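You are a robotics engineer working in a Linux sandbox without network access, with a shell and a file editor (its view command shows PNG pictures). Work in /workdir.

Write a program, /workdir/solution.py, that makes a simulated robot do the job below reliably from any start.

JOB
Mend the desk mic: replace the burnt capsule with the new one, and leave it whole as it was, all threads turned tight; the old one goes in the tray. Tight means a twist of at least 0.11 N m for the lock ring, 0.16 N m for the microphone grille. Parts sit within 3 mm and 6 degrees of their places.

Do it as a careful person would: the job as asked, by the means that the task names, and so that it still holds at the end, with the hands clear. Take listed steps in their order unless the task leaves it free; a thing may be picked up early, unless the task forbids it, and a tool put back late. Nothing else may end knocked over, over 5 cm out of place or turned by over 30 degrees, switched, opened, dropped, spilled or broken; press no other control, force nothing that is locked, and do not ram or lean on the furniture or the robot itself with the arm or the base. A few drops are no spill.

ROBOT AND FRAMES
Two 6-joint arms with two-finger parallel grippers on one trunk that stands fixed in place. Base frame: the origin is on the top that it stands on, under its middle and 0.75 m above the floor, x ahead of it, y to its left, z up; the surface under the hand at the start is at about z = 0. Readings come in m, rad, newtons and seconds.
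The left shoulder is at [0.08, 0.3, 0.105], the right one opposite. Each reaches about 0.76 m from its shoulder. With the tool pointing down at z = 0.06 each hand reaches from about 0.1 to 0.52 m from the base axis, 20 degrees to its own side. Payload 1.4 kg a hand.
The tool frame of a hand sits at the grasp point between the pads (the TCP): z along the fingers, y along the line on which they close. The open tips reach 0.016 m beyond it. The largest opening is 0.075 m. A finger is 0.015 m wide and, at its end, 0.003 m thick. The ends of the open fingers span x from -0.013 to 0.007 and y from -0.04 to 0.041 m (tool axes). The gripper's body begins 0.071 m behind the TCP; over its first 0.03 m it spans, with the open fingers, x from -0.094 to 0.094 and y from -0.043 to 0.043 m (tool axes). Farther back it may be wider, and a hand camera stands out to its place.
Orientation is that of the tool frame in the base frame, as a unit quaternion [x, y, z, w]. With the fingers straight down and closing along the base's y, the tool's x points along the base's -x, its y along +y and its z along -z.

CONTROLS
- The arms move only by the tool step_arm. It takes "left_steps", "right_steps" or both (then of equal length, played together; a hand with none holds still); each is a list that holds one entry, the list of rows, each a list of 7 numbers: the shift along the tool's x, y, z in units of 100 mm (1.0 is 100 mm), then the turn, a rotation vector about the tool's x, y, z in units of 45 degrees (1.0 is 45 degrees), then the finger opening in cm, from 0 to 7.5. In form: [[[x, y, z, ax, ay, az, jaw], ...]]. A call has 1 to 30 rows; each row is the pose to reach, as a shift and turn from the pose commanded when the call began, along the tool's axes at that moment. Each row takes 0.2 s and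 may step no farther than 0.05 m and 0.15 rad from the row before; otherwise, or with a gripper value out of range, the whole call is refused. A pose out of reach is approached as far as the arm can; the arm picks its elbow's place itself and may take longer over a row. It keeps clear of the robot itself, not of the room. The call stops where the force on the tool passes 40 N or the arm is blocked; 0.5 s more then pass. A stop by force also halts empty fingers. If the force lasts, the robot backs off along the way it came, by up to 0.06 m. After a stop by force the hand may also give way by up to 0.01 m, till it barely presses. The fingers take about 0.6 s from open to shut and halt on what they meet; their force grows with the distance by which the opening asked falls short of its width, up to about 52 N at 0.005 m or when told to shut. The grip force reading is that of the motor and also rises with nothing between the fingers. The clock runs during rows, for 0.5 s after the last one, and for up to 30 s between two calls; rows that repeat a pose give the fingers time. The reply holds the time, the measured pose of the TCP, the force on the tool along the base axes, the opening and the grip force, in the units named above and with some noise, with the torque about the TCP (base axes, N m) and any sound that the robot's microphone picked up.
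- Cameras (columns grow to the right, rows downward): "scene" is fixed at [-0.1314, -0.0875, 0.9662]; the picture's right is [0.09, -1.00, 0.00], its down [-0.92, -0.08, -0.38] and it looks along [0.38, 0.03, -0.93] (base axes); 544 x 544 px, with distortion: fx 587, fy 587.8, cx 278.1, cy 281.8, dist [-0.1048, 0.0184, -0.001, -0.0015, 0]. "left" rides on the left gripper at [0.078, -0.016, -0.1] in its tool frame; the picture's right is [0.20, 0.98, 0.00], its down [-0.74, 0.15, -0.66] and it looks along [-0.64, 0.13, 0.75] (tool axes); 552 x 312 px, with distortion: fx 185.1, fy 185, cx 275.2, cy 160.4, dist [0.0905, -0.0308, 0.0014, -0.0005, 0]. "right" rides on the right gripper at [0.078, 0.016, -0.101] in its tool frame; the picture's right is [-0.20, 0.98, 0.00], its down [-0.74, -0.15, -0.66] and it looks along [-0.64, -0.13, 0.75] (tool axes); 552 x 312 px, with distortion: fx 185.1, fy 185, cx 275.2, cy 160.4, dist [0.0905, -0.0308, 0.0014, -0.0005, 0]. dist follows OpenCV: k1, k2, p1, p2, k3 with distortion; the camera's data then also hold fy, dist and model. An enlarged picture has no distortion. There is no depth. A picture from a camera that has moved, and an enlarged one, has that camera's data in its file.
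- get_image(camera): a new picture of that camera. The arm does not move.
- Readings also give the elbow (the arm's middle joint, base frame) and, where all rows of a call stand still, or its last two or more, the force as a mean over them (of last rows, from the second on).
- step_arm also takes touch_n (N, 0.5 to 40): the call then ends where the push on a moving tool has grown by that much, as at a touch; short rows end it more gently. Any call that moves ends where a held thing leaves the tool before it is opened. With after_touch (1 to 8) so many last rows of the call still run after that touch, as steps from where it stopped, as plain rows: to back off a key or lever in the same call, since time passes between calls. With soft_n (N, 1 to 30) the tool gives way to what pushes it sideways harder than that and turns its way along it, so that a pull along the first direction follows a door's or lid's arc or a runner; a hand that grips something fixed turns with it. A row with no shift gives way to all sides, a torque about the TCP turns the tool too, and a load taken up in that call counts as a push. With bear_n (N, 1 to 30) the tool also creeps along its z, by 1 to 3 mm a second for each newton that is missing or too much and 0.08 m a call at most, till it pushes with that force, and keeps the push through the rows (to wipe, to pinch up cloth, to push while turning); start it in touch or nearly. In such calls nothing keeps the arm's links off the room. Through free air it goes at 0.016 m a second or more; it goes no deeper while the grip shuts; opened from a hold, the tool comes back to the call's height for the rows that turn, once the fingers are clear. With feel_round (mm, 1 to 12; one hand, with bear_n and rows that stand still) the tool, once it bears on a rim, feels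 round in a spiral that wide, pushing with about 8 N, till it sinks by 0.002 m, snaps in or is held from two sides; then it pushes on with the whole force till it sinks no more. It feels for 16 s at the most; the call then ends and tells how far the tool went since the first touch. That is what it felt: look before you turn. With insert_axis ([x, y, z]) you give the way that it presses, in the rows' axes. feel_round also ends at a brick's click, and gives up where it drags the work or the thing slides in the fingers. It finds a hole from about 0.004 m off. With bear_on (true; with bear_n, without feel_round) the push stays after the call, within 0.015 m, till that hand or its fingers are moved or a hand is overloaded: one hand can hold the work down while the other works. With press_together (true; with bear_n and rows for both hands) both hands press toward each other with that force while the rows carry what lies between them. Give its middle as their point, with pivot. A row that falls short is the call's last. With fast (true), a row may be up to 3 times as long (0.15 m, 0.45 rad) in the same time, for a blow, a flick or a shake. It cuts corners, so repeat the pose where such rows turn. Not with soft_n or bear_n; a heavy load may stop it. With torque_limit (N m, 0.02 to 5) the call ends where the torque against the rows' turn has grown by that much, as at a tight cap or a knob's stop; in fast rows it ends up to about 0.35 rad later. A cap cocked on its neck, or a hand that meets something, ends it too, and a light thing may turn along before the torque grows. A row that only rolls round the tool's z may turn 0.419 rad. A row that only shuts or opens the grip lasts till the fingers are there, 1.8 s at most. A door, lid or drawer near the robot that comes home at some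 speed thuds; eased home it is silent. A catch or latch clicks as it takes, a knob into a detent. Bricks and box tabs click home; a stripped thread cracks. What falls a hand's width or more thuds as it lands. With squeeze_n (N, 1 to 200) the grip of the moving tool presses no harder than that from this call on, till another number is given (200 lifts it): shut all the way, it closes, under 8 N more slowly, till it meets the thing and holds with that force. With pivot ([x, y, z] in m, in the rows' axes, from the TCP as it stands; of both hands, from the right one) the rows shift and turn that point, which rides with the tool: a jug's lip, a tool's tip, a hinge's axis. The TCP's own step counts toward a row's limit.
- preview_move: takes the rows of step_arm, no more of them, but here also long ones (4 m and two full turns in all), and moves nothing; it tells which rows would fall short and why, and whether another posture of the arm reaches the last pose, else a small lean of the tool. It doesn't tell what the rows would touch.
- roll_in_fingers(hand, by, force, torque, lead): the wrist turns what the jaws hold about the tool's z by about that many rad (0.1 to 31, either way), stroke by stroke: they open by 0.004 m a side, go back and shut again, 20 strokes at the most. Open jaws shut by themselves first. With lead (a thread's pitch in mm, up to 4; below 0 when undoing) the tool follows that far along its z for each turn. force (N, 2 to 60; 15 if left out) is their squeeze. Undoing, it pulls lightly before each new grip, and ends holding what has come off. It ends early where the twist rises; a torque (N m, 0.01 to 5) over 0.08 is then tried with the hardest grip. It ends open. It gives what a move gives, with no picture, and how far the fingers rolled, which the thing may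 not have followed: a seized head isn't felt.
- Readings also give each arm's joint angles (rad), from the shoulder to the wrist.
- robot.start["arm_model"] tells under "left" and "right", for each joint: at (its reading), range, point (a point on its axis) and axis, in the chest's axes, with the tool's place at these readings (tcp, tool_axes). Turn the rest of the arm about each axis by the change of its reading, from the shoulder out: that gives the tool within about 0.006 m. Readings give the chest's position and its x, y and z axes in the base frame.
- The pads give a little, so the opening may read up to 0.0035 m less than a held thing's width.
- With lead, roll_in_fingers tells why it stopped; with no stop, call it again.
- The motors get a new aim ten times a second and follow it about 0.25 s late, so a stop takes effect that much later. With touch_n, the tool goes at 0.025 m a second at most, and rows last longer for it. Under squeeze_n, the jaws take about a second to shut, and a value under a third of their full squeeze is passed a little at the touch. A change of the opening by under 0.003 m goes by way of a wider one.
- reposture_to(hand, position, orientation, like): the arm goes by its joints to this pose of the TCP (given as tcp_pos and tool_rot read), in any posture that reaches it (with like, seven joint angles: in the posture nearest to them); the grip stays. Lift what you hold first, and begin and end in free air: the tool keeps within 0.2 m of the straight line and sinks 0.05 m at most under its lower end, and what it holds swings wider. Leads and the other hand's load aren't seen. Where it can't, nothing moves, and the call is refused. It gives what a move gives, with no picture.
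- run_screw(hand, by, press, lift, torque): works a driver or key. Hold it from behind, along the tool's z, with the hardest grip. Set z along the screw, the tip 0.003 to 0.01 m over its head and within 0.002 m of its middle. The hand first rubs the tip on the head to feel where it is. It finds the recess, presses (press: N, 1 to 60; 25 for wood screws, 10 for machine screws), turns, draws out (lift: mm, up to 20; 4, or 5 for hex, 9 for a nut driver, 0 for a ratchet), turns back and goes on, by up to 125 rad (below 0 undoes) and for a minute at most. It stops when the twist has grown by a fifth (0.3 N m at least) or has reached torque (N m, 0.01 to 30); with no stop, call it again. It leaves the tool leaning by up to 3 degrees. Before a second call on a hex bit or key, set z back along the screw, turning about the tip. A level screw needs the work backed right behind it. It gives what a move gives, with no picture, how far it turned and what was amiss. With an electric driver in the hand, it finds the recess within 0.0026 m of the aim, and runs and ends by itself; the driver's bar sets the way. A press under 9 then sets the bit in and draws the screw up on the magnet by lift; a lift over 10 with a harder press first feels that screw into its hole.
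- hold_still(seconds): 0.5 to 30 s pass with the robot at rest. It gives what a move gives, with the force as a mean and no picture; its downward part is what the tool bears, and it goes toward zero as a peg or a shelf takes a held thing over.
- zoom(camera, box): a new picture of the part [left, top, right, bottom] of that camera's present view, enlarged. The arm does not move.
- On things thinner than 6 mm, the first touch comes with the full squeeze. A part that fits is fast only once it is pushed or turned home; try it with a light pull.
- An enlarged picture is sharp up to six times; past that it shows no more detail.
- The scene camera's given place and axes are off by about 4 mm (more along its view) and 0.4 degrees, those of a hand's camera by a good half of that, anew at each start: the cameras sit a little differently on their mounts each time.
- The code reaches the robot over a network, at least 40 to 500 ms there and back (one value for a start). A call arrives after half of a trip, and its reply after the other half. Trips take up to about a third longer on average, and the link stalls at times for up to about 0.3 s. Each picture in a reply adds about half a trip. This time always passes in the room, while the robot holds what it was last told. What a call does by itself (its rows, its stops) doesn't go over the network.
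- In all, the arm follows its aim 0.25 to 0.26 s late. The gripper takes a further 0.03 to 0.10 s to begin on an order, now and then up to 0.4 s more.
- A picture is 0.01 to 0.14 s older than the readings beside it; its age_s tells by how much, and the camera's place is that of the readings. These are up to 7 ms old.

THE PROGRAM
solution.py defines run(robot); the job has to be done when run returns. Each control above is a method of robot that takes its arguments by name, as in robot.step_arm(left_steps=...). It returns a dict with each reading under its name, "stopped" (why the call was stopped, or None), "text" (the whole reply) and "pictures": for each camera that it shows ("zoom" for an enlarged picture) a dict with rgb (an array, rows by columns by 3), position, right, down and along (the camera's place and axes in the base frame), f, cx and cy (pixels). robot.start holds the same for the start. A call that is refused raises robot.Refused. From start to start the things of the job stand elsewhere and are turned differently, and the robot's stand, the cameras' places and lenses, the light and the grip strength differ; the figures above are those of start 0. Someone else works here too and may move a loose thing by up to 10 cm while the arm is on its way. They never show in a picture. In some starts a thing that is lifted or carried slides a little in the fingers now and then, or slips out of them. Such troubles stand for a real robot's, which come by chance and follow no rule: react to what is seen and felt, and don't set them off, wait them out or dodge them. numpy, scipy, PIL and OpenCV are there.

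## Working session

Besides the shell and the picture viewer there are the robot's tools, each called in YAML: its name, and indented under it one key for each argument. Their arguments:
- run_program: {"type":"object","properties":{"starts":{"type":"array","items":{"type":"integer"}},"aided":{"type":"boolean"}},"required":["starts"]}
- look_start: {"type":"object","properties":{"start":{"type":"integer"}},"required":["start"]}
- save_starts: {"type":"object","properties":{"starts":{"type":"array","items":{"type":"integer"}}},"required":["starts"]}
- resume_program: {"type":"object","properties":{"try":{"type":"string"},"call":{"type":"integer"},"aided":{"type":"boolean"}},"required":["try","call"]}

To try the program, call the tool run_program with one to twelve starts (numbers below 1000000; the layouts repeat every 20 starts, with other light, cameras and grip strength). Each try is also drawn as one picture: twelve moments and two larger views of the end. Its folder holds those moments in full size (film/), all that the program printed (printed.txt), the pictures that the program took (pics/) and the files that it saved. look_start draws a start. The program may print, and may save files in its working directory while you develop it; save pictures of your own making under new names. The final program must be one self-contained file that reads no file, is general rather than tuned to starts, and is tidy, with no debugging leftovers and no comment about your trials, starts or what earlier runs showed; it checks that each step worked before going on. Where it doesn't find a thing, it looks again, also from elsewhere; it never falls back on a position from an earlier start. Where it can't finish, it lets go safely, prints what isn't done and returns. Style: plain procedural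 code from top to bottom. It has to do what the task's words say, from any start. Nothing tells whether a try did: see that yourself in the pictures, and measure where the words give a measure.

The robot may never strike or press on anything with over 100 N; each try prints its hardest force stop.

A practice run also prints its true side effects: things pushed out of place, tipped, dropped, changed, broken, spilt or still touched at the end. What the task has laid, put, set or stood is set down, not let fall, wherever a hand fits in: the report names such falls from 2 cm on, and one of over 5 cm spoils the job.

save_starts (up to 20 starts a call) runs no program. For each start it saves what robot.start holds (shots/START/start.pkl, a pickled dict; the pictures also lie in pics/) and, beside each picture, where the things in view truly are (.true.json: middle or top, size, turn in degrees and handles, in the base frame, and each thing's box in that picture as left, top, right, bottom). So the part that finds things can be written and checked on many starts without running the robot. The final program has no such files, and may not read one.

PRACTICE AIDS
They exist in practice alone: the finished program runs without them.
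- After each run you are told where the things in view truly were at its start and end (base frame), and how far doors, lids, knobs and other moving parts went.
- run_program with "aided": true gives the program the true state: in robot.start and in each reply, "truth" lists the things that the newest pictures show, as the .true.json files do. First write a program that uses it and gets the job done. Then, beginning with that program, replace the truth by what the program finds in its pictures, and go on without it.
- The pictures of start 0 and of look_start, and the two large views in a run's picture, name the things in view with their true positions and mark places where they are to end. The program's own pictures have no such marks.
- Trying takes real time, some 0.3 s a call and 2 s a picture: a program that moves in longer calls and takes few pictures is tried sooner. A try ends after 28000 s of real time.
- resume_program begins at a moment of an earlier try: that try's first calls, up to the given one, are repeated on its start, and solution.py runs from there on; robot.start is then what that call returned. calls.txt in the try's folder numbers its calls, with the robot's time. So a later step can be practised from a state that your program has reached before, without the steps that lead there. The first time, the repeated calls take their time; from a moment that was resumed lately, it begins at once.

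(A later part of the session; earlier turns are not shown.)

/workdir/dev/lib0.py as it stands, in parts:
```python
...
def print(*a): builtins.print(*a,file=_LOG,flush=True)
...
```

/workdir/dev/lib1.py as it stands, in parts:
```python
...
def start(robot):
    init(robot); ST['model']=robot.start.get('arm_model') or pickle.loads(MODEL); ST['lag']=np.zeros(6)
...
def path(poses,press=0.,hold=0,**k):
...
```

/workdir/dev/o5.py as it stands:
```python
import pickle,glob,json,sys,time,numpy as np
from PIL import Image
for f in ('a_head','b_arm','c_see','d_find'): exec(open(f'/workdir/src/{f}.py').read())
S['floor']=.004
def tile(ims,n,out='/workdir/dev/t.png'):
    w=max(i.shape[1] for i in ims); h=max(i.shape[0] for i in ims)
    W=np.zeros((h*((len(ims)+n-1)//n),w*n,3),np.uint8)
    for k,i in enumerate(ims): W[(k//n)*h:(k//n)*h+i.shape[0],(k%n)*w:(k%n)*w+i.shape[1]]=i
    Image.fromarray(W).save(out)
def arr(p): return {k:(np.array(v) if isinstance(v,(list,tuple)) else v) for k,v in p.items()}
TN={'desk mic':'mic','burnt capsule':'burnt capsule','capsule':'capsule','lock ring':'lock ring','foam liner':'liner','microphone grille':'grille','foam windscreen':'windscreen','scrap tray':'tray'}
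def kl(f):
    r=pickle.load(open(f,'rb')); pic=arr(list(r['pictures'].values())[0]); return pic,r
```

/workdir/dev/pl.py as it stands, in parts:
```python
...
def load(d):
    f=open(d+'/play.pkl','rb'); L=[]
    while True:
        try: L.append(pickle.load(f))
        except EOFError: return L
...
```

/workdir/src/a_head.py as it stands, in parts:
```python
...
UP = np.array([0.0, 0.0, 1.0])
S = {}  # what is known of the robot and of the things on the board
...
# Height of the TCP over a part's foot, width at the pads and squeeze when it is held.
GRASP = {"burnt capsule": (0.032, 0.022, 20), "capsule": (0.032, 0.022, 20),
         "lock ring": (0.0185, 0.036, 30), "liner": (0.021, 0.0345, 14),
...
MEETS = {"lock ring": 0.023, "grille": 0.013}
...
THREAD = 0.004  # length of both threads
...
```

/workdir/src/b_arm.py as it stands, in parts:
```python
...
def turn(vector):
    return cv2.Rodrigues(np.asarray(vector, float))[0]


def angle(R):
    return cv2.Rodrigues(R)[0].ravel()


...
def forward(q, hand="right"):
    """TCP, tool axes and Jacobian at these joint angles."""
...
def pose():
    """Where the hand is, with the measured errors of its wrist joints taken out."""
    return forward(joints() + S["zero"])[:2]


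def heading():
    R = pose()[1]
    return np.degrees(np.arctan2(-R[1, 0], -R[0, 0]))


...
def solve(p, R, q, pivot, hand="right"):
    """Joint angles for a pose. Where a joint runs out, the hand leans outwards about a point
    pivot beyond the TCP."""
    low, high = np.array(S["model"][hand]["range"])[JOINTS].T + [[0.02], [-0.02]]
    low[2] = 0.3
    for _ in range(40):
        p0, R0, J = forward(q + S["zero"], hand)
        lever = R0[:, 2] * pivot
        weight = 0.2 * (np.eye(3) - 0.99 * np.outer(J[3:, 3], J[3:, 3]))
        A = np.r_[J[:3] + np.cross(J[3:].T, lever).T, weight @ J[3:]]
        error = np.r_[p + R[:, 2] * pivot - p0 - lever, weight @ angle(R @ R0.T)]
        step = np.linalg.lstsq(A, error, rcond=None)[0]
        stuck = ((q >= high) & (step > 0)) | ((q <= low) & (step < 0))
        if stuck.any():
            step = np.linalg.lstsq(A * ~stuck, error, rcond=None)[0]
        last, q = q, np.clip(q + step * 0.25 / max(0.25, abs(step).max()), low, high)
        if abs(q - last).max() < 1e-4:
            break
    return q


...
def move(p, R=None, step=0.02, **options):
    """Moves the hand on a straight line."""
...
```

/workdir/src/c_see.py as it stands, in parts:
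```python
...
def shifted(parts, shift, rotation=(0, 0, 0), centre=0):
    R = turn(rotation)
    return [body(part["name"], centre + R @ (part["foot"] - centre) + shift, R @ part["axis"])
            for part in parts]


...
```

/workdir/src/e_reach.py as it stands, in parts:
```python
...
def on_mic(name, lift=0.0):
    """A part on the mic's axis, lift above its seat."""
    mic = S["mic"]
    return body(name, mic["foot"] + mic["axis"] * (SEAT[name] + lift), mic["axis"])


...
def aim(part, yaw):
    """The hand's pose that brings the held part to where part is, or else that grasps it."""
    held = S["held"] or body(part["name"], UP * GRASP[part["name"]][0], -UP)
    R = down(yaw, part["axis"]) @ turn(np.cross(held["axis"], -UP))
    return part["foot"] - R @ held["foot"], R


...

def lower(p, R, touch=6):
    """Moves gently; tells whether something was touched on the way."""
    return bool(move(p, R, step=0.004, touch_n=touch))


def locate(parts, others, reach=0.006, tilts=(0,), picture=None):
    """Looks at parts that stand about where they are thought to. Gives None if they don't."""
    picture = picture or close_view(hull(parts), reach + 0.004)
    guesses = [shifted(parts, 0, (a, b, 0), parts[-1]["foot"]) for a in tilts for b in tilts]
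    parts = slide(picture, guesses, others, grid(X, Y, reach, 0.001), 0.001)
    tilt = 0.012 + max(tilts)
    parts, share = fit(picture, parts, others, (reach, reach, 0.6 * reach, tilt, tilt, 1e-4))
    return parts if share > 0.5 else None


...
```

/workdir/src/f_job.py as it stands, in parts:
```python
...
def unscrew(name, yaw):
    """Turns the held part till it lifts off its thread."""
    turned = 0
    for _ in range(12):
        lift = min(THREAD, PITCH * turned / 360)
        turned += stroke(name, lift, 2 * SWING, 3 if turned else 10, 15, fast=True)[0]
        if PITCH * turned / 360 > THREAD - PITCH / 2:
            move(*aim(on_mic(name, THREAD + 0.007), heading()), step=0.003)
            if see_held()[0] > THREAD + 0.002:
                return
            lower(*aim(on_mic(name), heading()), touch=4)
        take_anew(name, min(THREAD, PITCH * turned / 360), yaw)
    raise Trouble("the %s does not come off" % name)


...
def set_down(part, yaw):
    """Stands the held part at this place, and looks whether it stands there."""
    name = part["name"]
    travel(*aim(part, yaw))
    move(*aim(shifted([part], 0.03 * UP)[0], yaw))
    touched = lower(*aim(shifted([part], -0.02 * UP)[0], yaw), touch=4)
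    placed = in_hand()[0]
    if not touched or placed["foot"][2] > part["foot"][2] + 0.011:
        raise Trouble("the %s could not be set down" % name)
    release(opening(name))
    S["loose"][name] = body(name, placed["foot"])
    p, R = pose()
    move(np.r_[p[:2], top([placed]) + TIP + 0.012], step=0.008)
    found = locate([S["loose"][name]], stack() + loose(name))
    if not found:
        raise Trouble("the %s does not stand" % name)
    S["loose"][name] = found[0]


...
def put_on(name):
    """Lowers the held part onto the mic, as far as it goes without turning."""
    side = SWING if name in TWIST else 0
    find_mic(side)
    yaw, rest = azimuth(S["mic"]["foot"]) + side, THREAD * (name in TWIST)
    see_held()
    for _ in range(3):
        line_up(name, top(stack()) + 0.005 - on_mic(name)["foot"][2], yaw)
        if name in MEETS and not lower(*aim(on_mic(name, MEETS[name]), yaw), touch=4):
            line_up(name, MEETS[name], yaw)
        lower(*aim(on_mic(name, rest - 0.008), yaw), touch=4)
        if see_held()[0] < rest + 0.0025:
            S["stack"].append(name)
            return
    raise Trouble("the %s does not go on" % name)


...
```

```bash
cd /workdir; cat > dev/pl2.py <<'E'
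exec(open('/workdir/dev/o5.py').read())
sys.path.insert(0,'dev'); from pl import load
from scipy.spatial.transform import Rotation as Rot
np.set_printoptions(precision=0,suppress=True,linewidth=220)
d=sys.argv[1]; s=int(d.split('start')[1]); st=pickle.load(open(f'shots/{s%20}/start.pkl','rb'))
ck=pickle.load(open(sorted(glob.glob(d+'/ck_*'))[0],'rb'))[0]; S['model']=ck['model']; S['chest']=ck['chest']; S['zero']=np.zeros(6)
def ik(p,R,q):
    for _ in range(20):
        p0,R0,J=forward(q); q=q+np.linalg.solve(J,np.r_[p-p0,angle(R@R0.T)])
    return q
L=load(d); pc,Rc=np.array(st['right_tcp_pos']),Rot.from_quat(st['right_tool_rot']).as_matrix()
a,b=int(sys.argv[2]),int(sys.argv[3])
for r in L:
    p0,R0,_=forward(r['aims'][0]); p1,R1,_=forward(r['aims'][-1])
    pm,Rm=np.array(r['pos']),Rot.from_quat(r['rot']).as_matrix()
    pn,Rn=pc+Rc@R0.T@(p1-p0),Rc@R0.T@R1
    if r['stopped']:
        t=np.clip((pm-pc)@(pn-pc)/((pn-pc)@(pn-pc)+1e-12),0,1); pn,Rn=pc+t*(pn-pc),turn(angle(Rn@Rc.T)*t)@Rc
    pc,Rc=pn,Rn
    if a<=r['n']<=b:
        pf,Rf,_=forward(r['q1']); qc=ik(pc,Rc,r['q1'])
        print(r['n'],'fk-read',(pf-pm)*1000,'cmd-read',(pc-pm)*1000,'qc-q',(qc-r['q1'])*1000,'dir',np.sign((r['aims'][-1]-r['aims'][-2])).astype(int),'q',r['q1'][1:4]*1000,'S' if r['stopped'] else '')
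E
python3 dev/pl2.py runs/017_start2 0 42; python3 dev/pl2.py runs/017_start2 205 220
```

```text
3 fk-read [-0.  0.  0.] cmd-read [-3. -1.  4.] qc-q [ -4. -16.  -2.   6.   1.  -2.] dir [ 0 -1 -1  0  0  0] q [  31. 1517. 1517.] 
4 fk-read [ 0. -0. -1.] cmd-read [ 1. -1.  1.] qc-q [ -7.  -1.  -8.   5.  -4. -10.] dir [ 1  1 -1  0 -1 -1] q [  21. 1534. 1518.] 
6 fk-read [ 0.  0. -0.] cmd-read [-2. -1.  1.] qc-q [  9. -14.  11.  -0.   7.  -5.] dir [ 1 -1  1  0  1 -1] q [ -38. 1627. 1508.] 
8 fk-read [-0.  0.  0.] cmd-read [-4. -2. -1.] qc-q [ 2. -8.  8. 11. -8. -8.] dir [ 0 -1  1  0 -1 -1] q [-199. 1778. 1520.] 
10 fk-read [ 0.  0. -0.] cmd-read [-3. -2.  1.] qc-q [ -4. -11.   7.   9.  -9.   2.] dir [-1 -1  1  0 -1  1] q [ -35. 1632. 1518.] 
12 fk-read [ 0. -0.  0.] cmd-read [-1.  0.  0.] qc-q [ 1. -9.  7. -2. -5.  9.] dir [ 0 -1  1  0 -1  1] q [-195. 1777. 1513.] 
14 fk-read [0. 0. 0.] cmd-read [2. 1. 1.] qc-q [  6.   6. -11.   2.  10.  -3.] dir [ 1  1 -1  0  1 -1] q [ -14. 1635. 1525.] 
17 fk-read [ 0.  0. -0.] cmd-read [1. 4. 0.] qc-q [ 7.  3. -7. -8. -3. -4.] dir [ 1  1 -1  0  0 -1] q [  37. 1571. 1513.] 
19 fk-read [ 0. -0.  0.] cmd-read [-3. -1. -3.] qc-q [ 4.  4. 13.  4. -5. -8.] dir [ 1  1  1  1  0 -1] q [  59. 1571. 1518.] 
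20 fk-read [ 0.  0. -0.] cmd-read [ 0.  0. -3.] qc-q [ -0.   0.  12. -10.  -2.  -3.] dir [-1  0  1 -1 -1 -1] q [  63. 1574. 1517.] 
21 fk-read [-0. -0.  0.] cmd-read [-0. -0.  1.] qc-q [  6. -13.   8. -10.   7.  -1.] dir [ 1 -1  1  0  1  0] q [  56. 1580. 1517.] 
22 fk-read [ 0. -0.  0.] cmd-read [ 2.  3. -0.] qc-q [ -1.   5.  -5. -10.  -8.   9.] dir [-1  1 -1  0 -1  1] q [  58. 1578. 1517.] 
23 fk-read [ 0.  0. -0.] cmd-read [-1.  2. -3.] qc-q [ 3.  5.  8. -7. -6.  2.] dir [ 1  1  1 -1  0  0] q [  58. 1794. 1311.] 
24 fk-read [ 0. -0. -0.] cmd-read [-1. -4. -2.] qc-q [ -3.   4.   5.   7.   4. -11.] dir [-1  0  0  1  1 -1] q [  59. 1796. 1314.] 
25 fk-read [0. 0. 0.] cmd-read [-1.  2.  5.] qc-q [  5. -12.  -8.   7.  -8.  -7.] dir [ 1 -1 -1  0 -1  0] q [  58. 1794. 1314.] 
28 fk-read [0. 0. 0.] cmd-read [-4.  0.  5.] qc-q [  6. -21.  -2.   8.  -8.   5.] dir [ 0 -1 -1  1  0  0] q [  65. 1571. 1515.] 
30 fk-read [ 0.  0. -0.] cmd-read [-3.  1.  4.] qc-q [  3. -15.  -5.   7.  -8.   3.] dir [ 0 -1 -1  0  0  0] q [  37. 1567. 1517.] 
31 fk-read [ 0. -0. -0.] cmd-read [-4. -3.  1.] qc-q [  1. -17.  14.   7.   5.  10.] dir [-1 -1  1  0  0  1] q [ -26. 1635. 1517.] 
33 fk-read [0. 0. 0.] cmd-read [-4. -5. -1.] qc-q [-13.  -9.  13.   8.   8. -17.] dir [-1 -1  1  0  1 -1] q [-154. 1744. 1517.] 
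34 fk-read [-0.  0. -0.] cmd-read [-1. -1. -4.] qc-q [  2.   2.  14. -14.  11.   3.] dir [-1  1  1 -1  1 -1] q [  -5. 2124. 1119.] 
35 fk-read [0. 0. 0.] cmd-read [ 1. -1. -0.] qc-q [-1.  6. -3. -1.  9. -3.] dir [ 0  1  1 -1  0  1] q [  24. 2210.  998.] S
37 fk-read [-0. -0. -0.] cmd-read [ 2. -2.  5.] qc-q [ -1. -12. -13.  11.   7.  -8.] dir [ 0 -1 -1  1  0  0] q [ -37. 2037. 1239.] 
40 fk-read [ 0.  0. -0.] cmd-read [ 1. -4.  4.] qc-q [-13.  -4. -15.  12.   5. -16.] dir [ 0 -1 -1  0  0  0] q [-131. 1759. 1515.] 
41 fk-read [0. 0. 0.] cmd-read [-3. -1.  0.] qc-q [ -4.  -8.   8.   6. -10.  -3.] dir [ 1 -1  1  0 -1  1] q [-168. 1792. 1522.] 
207 fk-read [-0.  0.  0.] cmd-read [2. 0. 5.] qc-q [ -2.  -0. -22.  14.   6.  -1.] dir [ 0  0 -1  1  0  0] q [  59. 1735. 1365.] 
209 fk-read [0. 0. 0.] cmd-read [3. 1. 5.] qc-q [ -2.   0. -22.  11.   6.  -1.] dir [ 0  0 -1  1  0  0] q [  59. 1700. 1401.] 
210 fk-read [0. 0. 0.] cmd-read [ 1. -0.  3.] qc-q [ -1. -16.   2.  -4.   4.  13.] dir [-1 -1  1  0  0  1] q [ -12. 1766. 1400.] 
211 fk-read [ 0.  0. -0.] cmd-read [1. 0. 3.] qc-q [ -1. -16.  -0.  -4.   4.  13.] dir [0 0 0 0 0 0] q [ -12. 1768. 1400.] 
214 fk-read [ 1.  0. -0.] cmd-read [1. 6. 2.] qc-q [  9.  41. -82.  35.  16.  -4.] dir [ 1  1 -1  0  0 -1] q [ 764.  682. 1511.] 
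215 fk-read [0. 0. 0.] cmd-read [2. 5. 2.] qc-q [  7.  41. -82.  35.  14.  -4.] dir [0 0 0 0 0 0] q [ 764.  682. 1511.] 
217 fk-read [-0.  0. -0.] cmd-read [3. 6. 2.] qc-q [  5.  42. -85.  31.  16.  -6.] dir [ 0  1 -1  0  1 -1] q [ 812.  604. 1529.] 
218 fk-read [ 0. -0. -1.] cmd-read [ 2.  3. -0.] qc-q [  3.  21. -42.  11.  12.  -4.] dir [ 0  1 -1  0  0  0] q [1021.  503. 1546.] 
219 fk-read [ 0.  0. -1.] cmd-read [ 3.  4. -1.] qc-q [  3.  22. -44.  11.  14.  -4.] dir [ 0  1  1 -1  0  0] q [1018.  517. 1539.] S
```

```bash
cd /workdir; python3 - <<'E'
s=open('src/b_arm.py').read()
s=s.replace('''    low[2] = 0.3
''','''    low[2] = 0.5
    high[3] -= max(0, S["zero"][3]) + 0.06 * max(0, 1.3 - q[2])
''')
open('src/b_arm.py','w').write(s)
s=open('src/e_reach.py').read()
a=s.index('def lower('); b=s.index('def locate(')
s=s[:a]+'''def lower(p, R, expected=0.0):
    """Moves gently to a pose; tells whether something stopped the hand. The joints' friction can
    feel like a touch, so one that comes farther than expected from p has to repeat itself."""
    stalls = 0
    for _ in range(8):
        before = pose()[0]
        if not move(p, R, step=0.004, touch_n=5):
            return False
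        stalls = stalls + 1 if np.linalg.norm(pose()[0] - before) < 0.0012 else 0
        if stalls == 2 or np.linalg.norm(pose()[0] - p) < expected:
            break
    return True


'''+s[b:]
open('src/e_reach.py','w').write(s)
s=open('src/f_job.py').read()
s=s.replace('''lower(*aim(on_mic(name), heading()), touch=4)''','''lower(*aim(on_mic(name), heading()), THREAD)''')
s=s.replace('''    move(*aim(shifted([part], 0.03 * UP)[0], yaw))
    touched = lower(*aim(shifted([part], -0.02 * UP)[0], yaw), touch=4)''','''    for above in (0.045, 0.025):
        move(*aim(shifted([part], above * UP)[0], yaw))
    touched = lower(*aim(shifted([part], -0.016 * UP)[0], yaw), 0.02)''')
s=s.replace('''lower(*aim(on_mic(name, MEETS[name]), yaw), touch=4)''','''lower(*aim(on_mic(name, MEETS[name] + 0.006), yaw))''')
s=s.replace('''lower(*aim(on_mic(name, rest - 0.008), yaw), touch=4)''','''lower(*aim(on_mic(name, rest - 0.008), yaw), 0.009)''')
open('src/f_job.py','w').write(s)
s=open('src/a_head.py').read()
s=s.replace('''"burnt capsule": (0.032, 0.022, 20), "capsule": (0.032, 0.022, 20)''','''"burnt capsule": (0.036, 0.022, 20), "capsule": (0.036, 0.022, 20)''')
open('src/a_head.py','w').write(s)
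E
ls runs/017_start2/pics/*.png | head -12 | xargs -n1 basename | tr '\n' ' '; grep -n "zoom\|get_image" runs/017_start2/calls.txt | head -8; ls runs/017_start2/ck*; sed -n '/remove grille/,/remove liner/p' runs/017_start2/log.txt | cut -c1-190 | grep -v "^ *T burnt" | head -120
```

```text
000_left.png 000_right.png 000_scene.png 002_zoom.png 006_zoom.png 009_zoom.png 011_zoom.png 014_zoom.png 016_zoom.png 019_right.png 022_zoom.png 032_zoom.png 2:2 2.7 s zoom
5:5 10.2 s zoom
7:7 15.2 s zoom
9:9 18.4 s zoom
11:11 24.6 s zoom
13:13 27.8 s zoom
15:15 30.9 s get_image
18:18 35.0 s zoom
runs/017_start2/ck_00_0015.pkl
runs/017_start2/ck_01_0038.pkl
runs/017_start2/ck_02_0104.pkl
runs/017_start2/ck_03_0127.pkl
runs/017_start2/ck_04_0193.pkl
runs/017_start2/ck_fail_0219.pkl
>>>> remove grille
>> take_off (grille)
 #39 69.0 rows 1  [ 252.5 -259.9   85.7] yaw 11 F [0.0, -0.1, -1.0] T [0.0, -0.03, -0.01] w 69.0 0 
 #40 71.4 rows 8  [ 249.8 -257.5  171.5] yaw 12 F [0.6, 0.0, -0.9] T [0.03, -0.03, -0.01] w 69.0 0 
 #41 74.3 rows 11  [ 236.6 -139.3  171.8] yaw -67 F [0.3, -0.9, -0.8] T [-0.01, -0.04, 0.04] w 69.0 0 
 fit#42 ['mic', 'burnt', 'lock ', 'liner', 'grill'] share 0.93 [ 238.  -137.     4.4] axis [0.1 0.4] moved [ 0.2 -0.2 -0.3]
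 #43 76.3 rows 3  [ 237.7 -134.3  163.2] yaw -68 F [-1.5, -0.9, -0.2] T [-0.05, -0.02, -0.02] w 69.0 0 
 #44 77.6 rows 3  [ 239.2 -136.8  164.4] yaw -67 F [0.4, 0.1, 0.0] T [-0.03, 0.01, -0.03] w 69.0 0 
 #45 78.9 rows 3  [ 237.8 -135.8  165.9] yaw -67 F [0.9, 0.9, 0.8] T [0.01, 0.05, 0.03] w 69.0 0 
 #46 80.2 rows 3  [ 238.3 -136.4  165.1] yaw -67 F [-0.2, -0.2, -0.8] T [0.03, 0.06, 0.0] w 69.0 0 
 #47 84.1 rows 15 {'touch_n': 6} [ 236.6 -134.4  108.3] yaw -68 F [0.2, 0.4, 0.9] T [-0.08, 0.07, -0.01] w 69.0 0 
 #48 85.5 rows 3  [ 239.9 -137.9  108.8] yaw -68 F [0.1, 0.6, -0.3] T [0.04, 0.02, -0.01] w 69.0 0 
 #49 86.9 rows 3  [ 237.7 -136.2  106.5] yaw -68 F [-0.3, -0.4, 0.1] T [-0.01, -0.02, 0.0] w 69.0 0 
 #50 88.4 rows 3  [ 238.9 -137.3  107.6] yaw -68 F [1.4, 1.0, 0.5] T [0.01, 0.0, -0.01] w 69.0 0 
 #51 89.7 rows 3  [ 237.5 -136.8  108.4] yaw -67 F [1.5, -0.2, 0.3] T [-0.04, -0.03, 0.02] w 69.0 0 
 fit#52 ['mic', 'burnt', 'lock ', 'liner'] share 0.93 [ 237.1 -136.7    4.4] axis [0.2 0.3] moved [ 0.  -0.2  0. ]
 #53 92.3 rows 1 {'squeeze_n': 30} [ 237.6 -136.3  109.7] yaw -68 F [0.9, -0.8, -0.4] T [-0.01, 0.02, 0.01] w 44.1 26 
 >> unscrew (grille, -67.52)
  #54 96.7 rows 18 {'fast': True} [ 237.4 -135.7  109.4] yaw 152 F [2.8, 0.9, 0.7] T [0.03, 0.16, -0.01] w 43.7 30 
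     T grille (231, -135, 112) 120.0 0 [0.081, 0.143]
  << stroke (219.5, None)
  #55 97.7 rows 1  [ 237.2 -135.1  111.9] yaw 152 F [0.8, 1.6, 0.4] T [0.06, -0.02, 0.0] w 60.5 0 
  #56 101.5 rows 15 {'fast': True} [ 240.7 -135.7  108. ] yaw -68 F [1.4, 1.3, 1.4] T [0.01, -0.02, 0.06] w 60.5 0 
  #57 102.8 rows 3  [ 237.3 -135.1  109.2] yaw -68 F [0.4, 0.6, 1.2] T [0.03, -0.07, 0.0] w 60.5 0 
  fit#58 ['mic', 'burnt', 'lock ', 'liner'] share 0.92 [ 237.8 -136.     5. ] axis [0.1 0. ] moved [0.4 0.3 0.5]
  #59 104.9 rows 1 {'squeeze_n': 30} [ 237.1 -135.2  109.4] yaw -68 F [2.0, 1.0, 0.4] T [-0.11, 0.16, 0.05] w 43.7 28 
  #60 109.3 rows 18 {'fast': True} [ 238.1 -136.6  110.9] yaw 152 F [0.4, 1.1, 1.2] T [-0.18, 0.09, -0.04] w 43.7 28 
     T grille (230, -135, 112) -19.0 0 [0.081, 0.144]
     T mic (231, -135, 51) -89.0 0 [0.006, 0.096]
  << stroke (220.4, None)
  #61 110.4 rows 1  [ 237.6 -137.6  109.8] yaw 152 F [0.3, 0.5, 0.6] T [0.02, -0.04, -0.02] w 60.8 0 
     T grille (231, -135, 112) -19.0 0 [0.081, 0.143]
  #62 114.1 rows 15 {'fast': True} [ 238.2 -133.8  110. ] yaw -67 F [2.1, 0.5, 1.2] T [0.02, 0.0, 0.01] w 60.8 0 
  #63 115.4 rows 3  [ 238.9 -137.2  110.7] yaw -68 F [0.9, 0.9, 0.3] T [0.03, 0.0, 0.03] w 60.8 0 
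  #64 116.7 rows 3  [ 235.4 -136.9  109.1] yaw -67 F [-1.6, -0.1, 0.6] T [-0.01, -0.02, -0.03] w 60.8 0 
  #65 118.0 rows 3  [ 236.4 -137.2  108.5] yaw -68 F [-0.7, -0.5, -0.7] T [0.04, -0.03, 0.01] w 60.8 0 
  #66 119.3 rows 3  [ 238.1 -136.2  110.4] yaw -68 F [-0.9, -0.7, -0.9] T [0.01, 0.0, 0.0] w 60.8 0 
  fit#67 ['mic', 'burnt', 'lock ', 'liner'] share 0.93 [ 237.5 -136.5    4.8] axis [ 0.2 -0. ] moved [-0.4  0.5 -0.2]
  #68 121.4 rows 1 {'squeeze_n': 30} [ 238.1 -136.2  110.4] yaw -68 F [0.0, -0.2, -0.5] T [0.11, -0.1, -0.01] w 44.1 28 
  #69 125.8 rows 18 {'fast': True} [ 237.5 -135.5  111.8] yaw 152 F [2.4, 2.6, 1.5] T [-0.15, 0.21, -0.03] w 44.1 28 
     T grille (230, -135, 113) -159.0 0 [0.082, 0.144]
  << stroke (219.3, None)
  #70 127.3 rows 1  [ 237.6 -135.3  112. ] yaw 152 F [-0.5, 0.6, 0.1] T [0.01, 0.01, -0.02] w 60.8 0 
     T grille (231, -135, 113) -159.0 0 [0.082, 0.144]
  #71 131.0 rows 15 {'fast': True} [ 240.4 -136.5  112.4] yaw -68 F [1.1, 1.0, 1.7] T [-0.01, -0.06, 0.01] w 60.8 0 
  #72 132.4 rows 3  [ 236.  -136.9  111.4] yaw -68 F [3.1, 0.7, 0.6] T [-0.01, -0.06, 0.01] w 60.8 0 
  #73 133.7 rows 3  [ 237.4 -137.3  108.9] yaw -67 F [-0.6, -1.0, -2.4] T [0.0, -0.01, -0.03] w 60.8 0 
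  #74 135.0 rows 3  [ 236.2 -136.   110.4] yaw -68 F [0.2, -0.7, -1.0] T [-0.01, 0.02, -0.01] w 60.8 0 
  #75 136.3 rows 3  [ 237.7 -136.4  110.5] yaw -68 F [-1.1, -0.7, -0.1] T [-0.03, 0.03, -0.02] w 60.8 0 
  fit#76 ['mic', 'burnt', 'lock ', 'liner'] share 0.92 [ 238.5 -136.4    4.9] axis [ 0.2 -0.3] moved [-0.3  0.1  0.1]
  #77 138.4 rows 1 {'squeeze_n': 30} [ 238.4 -137.4  110.1] yaw -68 F [-0.5, -1.0, 0.6] T [-0.02, 0.09, -0.04] w 44.1 28 
  #78 142.8 rows 18 {'fast': True} [ 236.8 -135.7  111.1] yaw 152 F [0.8, 1.8, -0.8] T [-0.09, 0.1, -0.07] w 44.1 28 
     T grille (230, -135, 114) 60.0 0 [0.083, 0.145]
     T mic (230, -135, 51) -89.0 0 [0.006, 0.096]
  << stroke (219.9, None)
  #79 143.9 rows 1  [ 237.1 -135.8  111.3] yaw 152 F [1.2, 0.8, 0.8] T [0.0, -0.01, -0.06] w 61.2 0 
  #80 147.7 rows 15 {'fast': True} [ 239.8 -136.4  111.9] yaw -68 F [0.1, 0.3, 0.1] T [0.0, -0.07, 0.02] w 61.2 0 
  #81 149.0 rows 3  [ 237.8 -136.7  111. ] yaw -68 F [0.9, -0.4, 0.4] T [0.07, -0.01, -0.01] w 61.2 0 
  #82 150.2 rows 3  [ 238.5 -137.6  110.4] yaw -68 F [-1.2, -0.1, -0.8] T [-0.02, -0.04, 0.0] w 61.2 0 
  fit#83 ['mic', 'burnt', 'lock ', 'liner'] share 0.92 [ 237.2 -136.9    5. ] axis [ 0.3 -0.3] moved [ 0.4 -0.1  0.1]
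  #84 152.6 rows 1 {'squeeze_n': 30} [ 238.3 -137.6  110.4] yaw -67 F [0.1, -1.0, 0.0] T [0.01, -0.09, -0.01] w 43.7 28 
  #85 156.9 rows 18 {'fast': True} [ 236.3 -135.1  112.3] yaw 153 F [0.9, 2.5, -0.8] T [0.03, 0.05, -0.01] w 43.7 28 
     T grille (230, -135, 115) -81.0 1 [0.083, 0.146]
     T mic (230, -135, 51) -88.0 0 [0.006, 0.096]
  << stroke (220, None)
  #86 158.0 rows 1  [ 236.  -135.5  112.3] yaw 152 F [0.2, 1.3, -0.1] T [0.05, 0.02, -0.05] w 60.5 0 
     T grille (230, -135, 114) -81.0 0 [0.083, 0.145]
  #87 161.7 rows 15 {'fast': True} [ 240.9 -136.2  114.7] yaw -67 F [0.1, 1.0, 0.7] T [0.04, 0.0, 0.06] w 60.5 0 
  #88 163.1 rows 3  [ 237.6 -137.9  112.3] yaw -68 F [-0.1, 0.1, 1.1] T [0.0, -0.04, 0.01] w 60.5 0 
  fit#89 ['mic', 'burnt', 'lock ', 'liner'] share 0.93 [ 237.3 -137.1    4.6] axis [ 0.2 -0.5] moved [-0.4  0.2 -0.4]
  #90 165.2 rows 1 {'squeeze_n': 30} [ 237.1 -137.7  111.4] yaw -68 F [-1.3, -0.7, 0.4] T [0.0, -0.04, 0.02] w 43.7 26 
  #91 169.5 rows 18 {'fast': True} [ 237.6 -136.9  113.4] yaw 153 F [1.7, 3.6, 0.4] T [-0.03, -0.01, -0.05] w 43.7 26 
     T grille (231, -136, 115) 140.0 2 [0.083, 0.147]
  << stroke (220.4, None)
  #92 170.8 rows 3  [ 237.1 -138.4  116.7] yaw 153 F [-0.3, -0.4, -2.1] T [0.07, -0.04, -0.04] w 43.7 26 
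     T grille (230, -137, 118) 140.0 2 [0.086, 0.15]
  fit#93 ['grill'] share 0.92 [ 238.1 -138.4   86.1] axis [ 0.  -0.8] moved [ 0.6 -0.2 -0.4]
  fit#93 ['mic', 'burnt', 'lock ', 'liner'] share 0.85 [ 236.7 -136.7    5.7] axis [-0.6  0.2] moved [-0.9  0.2  1.1]
  << see_held (0.006376, 0.002913) [ 1.3 -0.1 30.5] [-0.4 -0.1]
 #94 174.2 rows 10  [ 233.  -133.6  166.1] yaw 153 F [0.1, -1.8, -2.8] T [0.04, -0.01, 0.06] w 43.7 26 
    T grille (226, -133, 167) 140.0 1 [0.136, 0.199]
    T liner (229, -135, 114) -87.0 0 [0.101, 0.127]
    T ring (230, -135, 95) -88.0 0 [0.089, 0.101]
 fit#95 ['grill'] share 0.90 [ 233.9 -134.1  135.6] axis [0.  0.4] moved [ 0.2 -0.1  0.3]
 fit#95 ['mic', 'burnt', 'lock '] share 0.91 [ 237.5 -136.1    4.9] axis [0.2 0.2] moved [-0.5 -0.6 -0.8]
 << see_held (0.05666, 0.004347) [ 1.1 -0.1 30.6] [-0.3 -0.2]
#96 176.3 rows 3  [ 231.7 -135.7  171.3] yaw 153 F [1.0, -0.4, -1.3] T [0.03, 0.06, 0.0] w 43.7 26 
   T grille (225, -135, 172) 140.0 1 [0.141, 0.204]
#97 181.4 rows 22  [ 238.5 -135.3  172.2] yaw -10 F [1.2, 2.1, 0.5] T [-0.04, -0.06, 0.05] w 43.7 26 
   T grille (229, -134, 174) -23.0 1 [0.143, 0.206]
   T grille (229, -134, 174) -23.0 1 [0.142, 0.205]
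<< free_spot (grille[274.  -16.    4.3], 23)
>> set_down (grille[274.  -16.    4.3], 23)
 #99 183.9 rows 6  [271.4 -19.8 169.9] yaw 23 F [-2.4, -2.7, -3.5] T [0.03, -0.05, -0.02] w 43.7 26 
    T grille (263, -20, 170) 10.0 6 [0.136, 0.204]
 #100 185.9 rows 6  [273.8 -15.2  65.8] yaw 23 F [1.9, 1.7, 0.8] T [-0.02, -0.05, 0.0] w 43.7 26 
    T grille (266, -16, 66) 10.0 1 [0.035, 0.098]
 #101 188.6 rows 13 {'touch_n': 4} [274.1 -15.9  37. ] yaw 23 F [-1.1, -1.7, -0.5] T [0.02, -0.04, 0.01] w 43.7 26 stopped in row 9 (right hand): TOUCH along as the tool got
    T grille (266, -16, 37) 10.0 1 [0.006, 0.069]
 #102 189.7 rows 1  [275.4 -16.1  37.7] yaw 23 F [-1.6, -1.0, -0.8] T [0.04, -0.03, -0.02] w 68.6 0 
    T grille (266, -16, 37) 10.0 0 [0.006, 0.068]
 #103 192.1 rows 8  [276.9 -15.5  92.7] yaw 23 F [-1.0, 0.0, -1.8] T [0.03, -0.03, -0.02] w 68.6 0 
 fit#104 ['grill'] share 0.60 [274.6 -16.9   5.4] axis [-0.  -0.1] moved [ 0.4  0.5 -1. ]
== checkpoint 02 104 zero [-1.3  0.6  0.9] mount [ 76.3  13.2 -97.9] far 0.342 floor 0.0043
>>>> remove liner
```

```bash
cd /workdir; cat > dev/pl3.py <<'E'
exec(open('/workdir/dev/o5.py').read())
sys.path.insert(0,'dev'); from pl import load
from scipy.spatial.transform import Rotation as Rot
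np.set_printoptions(precision=1,suppress=True,linewidth=220)
import matplotlib
E
python3 -c "import matplotlib" 2>&1 | tail -1
cat > dev/pl3.py <<'E'
exec(open('/workdir/dev/o5.py').read())
sys.path.insert(0,'dev'); from pl import load
np.set_printoptions(precision=1,suppress=True,linewidth=220)
d=sys.argv[1]
L=load(d)
# consecutive free-air small moves: joint-space relative chain
rows=[]
for j in range(6):
    print('joint',j)
    out=[]
    for a,r in zip(L,L[1:]):
        A=r['aims']
        if r['stopped'] or a['stopped'] or r['held'] or len(A)!=4 or r['options']: continue
        prev=np.diff(a['aims'][:,j]); big=prev[abs(prev)>1e-4]
        dc=(A[-1]-A[0])[j]*1000; dq=(r['q1']-r['q0'])[j]*1000; pm=(a['q1']-a['q0'])[j]*1000
        if abs(pm)<2.5 or not len(big) or np.sign(big[-1])!=np.sign(pm): continue
        s=np.sign(pm); out.append((int(round(dc*s)),int(round(dq*s)),int(abs(pm))))
    print(' '.join('%d:%d%s'%(c,q,'*' if p>40 else '') for c,q,p in sorted(out)))
E
python3 dev/pl3.py runs/017_start2;  python3 dev/pl3.py runs/017_start11
```

```text
ModuleNotFoundError: No module named 'matplotlib'
joint 0
-21:-11 -17:-14 -17:-11 -17:-9* -16:-9 -16:-9 -15:-8 -15:-6 -15:-5 -15:-5 -14:-10* -14:-7 -14:-6 -14:-5 -14:-5 -14:-5 -13:-10 -13:-9 -13:-8 -13:-7 -13:-7* -13:-6 -13:-5 -13:-5 -13:-5 -13:-5 -13:-5* -13:-4 -12:-10 -12:-8 -12:-7 -12:-6 -12:-5 -12:-5 -12:-5 -12:-5* -11:-5 0:-1 0:0 0:1 0:2 0:2 0:2* 2:5* 5:9* 7:9* 8:11*
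joint 1
-43:-34 -29:-2* -24:-6 -24:-5 -22:-11 -22:-9 -22:-7 -22:-5 -22:-5 -22:-3 -21:-11 -21:-2 -20:-2 -20:0 -20:0 -19:-8 -19:-5 -19:-2 -19:-2 -19:-2 -19:0 -18:-7 -17:-9 0:2 0:3 0:4 0:4 1:8 2:5 11:17* 23:22*
joint 2
-31:-6* -28:-7* -23:-9 -20:0* -17:-1 -17:0 -16:-2 -16:-2 -16:0 -16:0 -15:-2 -15:-2 0:0 0:2* 0:7 2:0* 2:0* 3:6 4:4 4:14* 5:7* 5:9 7:6 7:12 8:11 11:14 31:46*
joint 3
-19:-7 -19:-4 -17:-5 -17:-3* -17:-2 -16:0 -15:-1 -14:-4 -14:-2 0:0 0:0 0:5 1:0 1:2 2:7 3:4* 4:7 4:7* 5:11* 8:4* 34:31* 41:41*
joint 4
-27:-11 -25:-16 -23:-12 -20:-9 -20:-7 -20:-5 -20:-5 -19:-5 -19:-3 -18:-5 -18:-2 -16:-7 -16:-5 -16:-5 -16:-3 -16:-3 0:-2 0:-2 0:-1 0:0 0:0 0:0 0:2 0:3 1:0 3:0 3:2 12:13*
joint 5
-25:-18* -20:-15 -20:-13 -19:-5* -19:-3 -18:-14 -18:0 -17:-5 -17:-5 -16:-8 -16:-7 -16:-5 -16:-3 -15:-2 -15:-2* -14:-9 -14:-7 -13:-3 0:2 0:2 0:2 0:2 0:2* 0:3* 0:4 0:5* 0:7 0:9* 1:2 1:11 2:7* 4:0* 5:6 5:7* 5:10* 9:11* 13:7* 16:24*
joint 0
-28:-28* -24:-17* -21:-14 -21:-14* -20:-16 -19:-14 -17:-12 -16:-7 -16:-5 -15:-16 -15:-9 -15:-7 -15:-5 -14:-11 -14:-9* -14:-8 -14:-8 -14:-5 -14:-5* -14:-5* -14:-4 -13:-12 -13:-10 -13:-9 -13:-5 -13:-5 -13:-5* -13:-4 -12:-7 -12:-7 -12:-7* -12:-6 -12:-4 -12:-4* -11:-8 -11:-3 0:0* 0:1* 0:2* 0:2* 0:4 0:5 5:7 10:14*
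joint 1
-53:-42* -30:-25 -30:-17 -29:-26 -29:-19 -26:-18 -25:-12 -25:-11 -25:-11 -25:-9 -22:-10* -22:-2 -22:4* -21:-3 -20:-7 -20:-5 -20:-4 -20:-3 -20:-3 -19:-4 -19:-4 -19:-3 -19:-1 -18:-2 0:0 0:0 0:0 0:0 0:2 0:2 0:4 0:4 3:5 3:7 4:0 29:37
joint 2
-23:-2 -22:-7 -21:-12 -21:-7 -20:-4 -19:-6 -18:-7 -18:-2 -18:2 -16:-1 -16:0 -15:-2 -14:-4 -14:-2 0:0 0:0 0:2 0:4 1:3 2:7* 3:1 3:4* 3:5 4:3* 4:7 6:7* 7:9* 10:19* 33:40*
joint 3
-38:-17 -22:-11 -22:-7 -20:-7 -18:-5 -17:-2 -16:-4 -16:-2 -16:-2 -15:-5 -15:-2 -14:-2 0:0 0:0 0:0 0:1 0:2 0:3* 1:-1 2:4 3:2* 3:5* 4:5* 6:10* 21:19*
joint 4
-22:-7 -21:-3 -20:-2 -19:-7 -19:-7 -19:-7 -19:-5 -19:-3 -18:-7 -18:-7 -18:-5 -17:-2 -16:-3 -16:-2 0:-2 0:-1 0:0 0:0 0:0 0:0 0:0 0:1 0:2 0:3 1:4 4:2
joint 5
-30:-15* -24:-14* -22:-12* -20:-7 -19:-5 -19:-5* -18:-7* -18:-4 -18:-4* -18:-2 -17:-9 -17:-2* -16:-4* -14:-5 -14:-5 -14:-5 -14:-2 -13:-5 -13:-4 -13:-2 -13:-1 -13:-1 0:-2* 0:0 0:0 0:3 0:3 0:7 0:7 0:7* 1:4 1:7 2:4 4:5* 8:10* 9:16* 10:16* 12:19*
```

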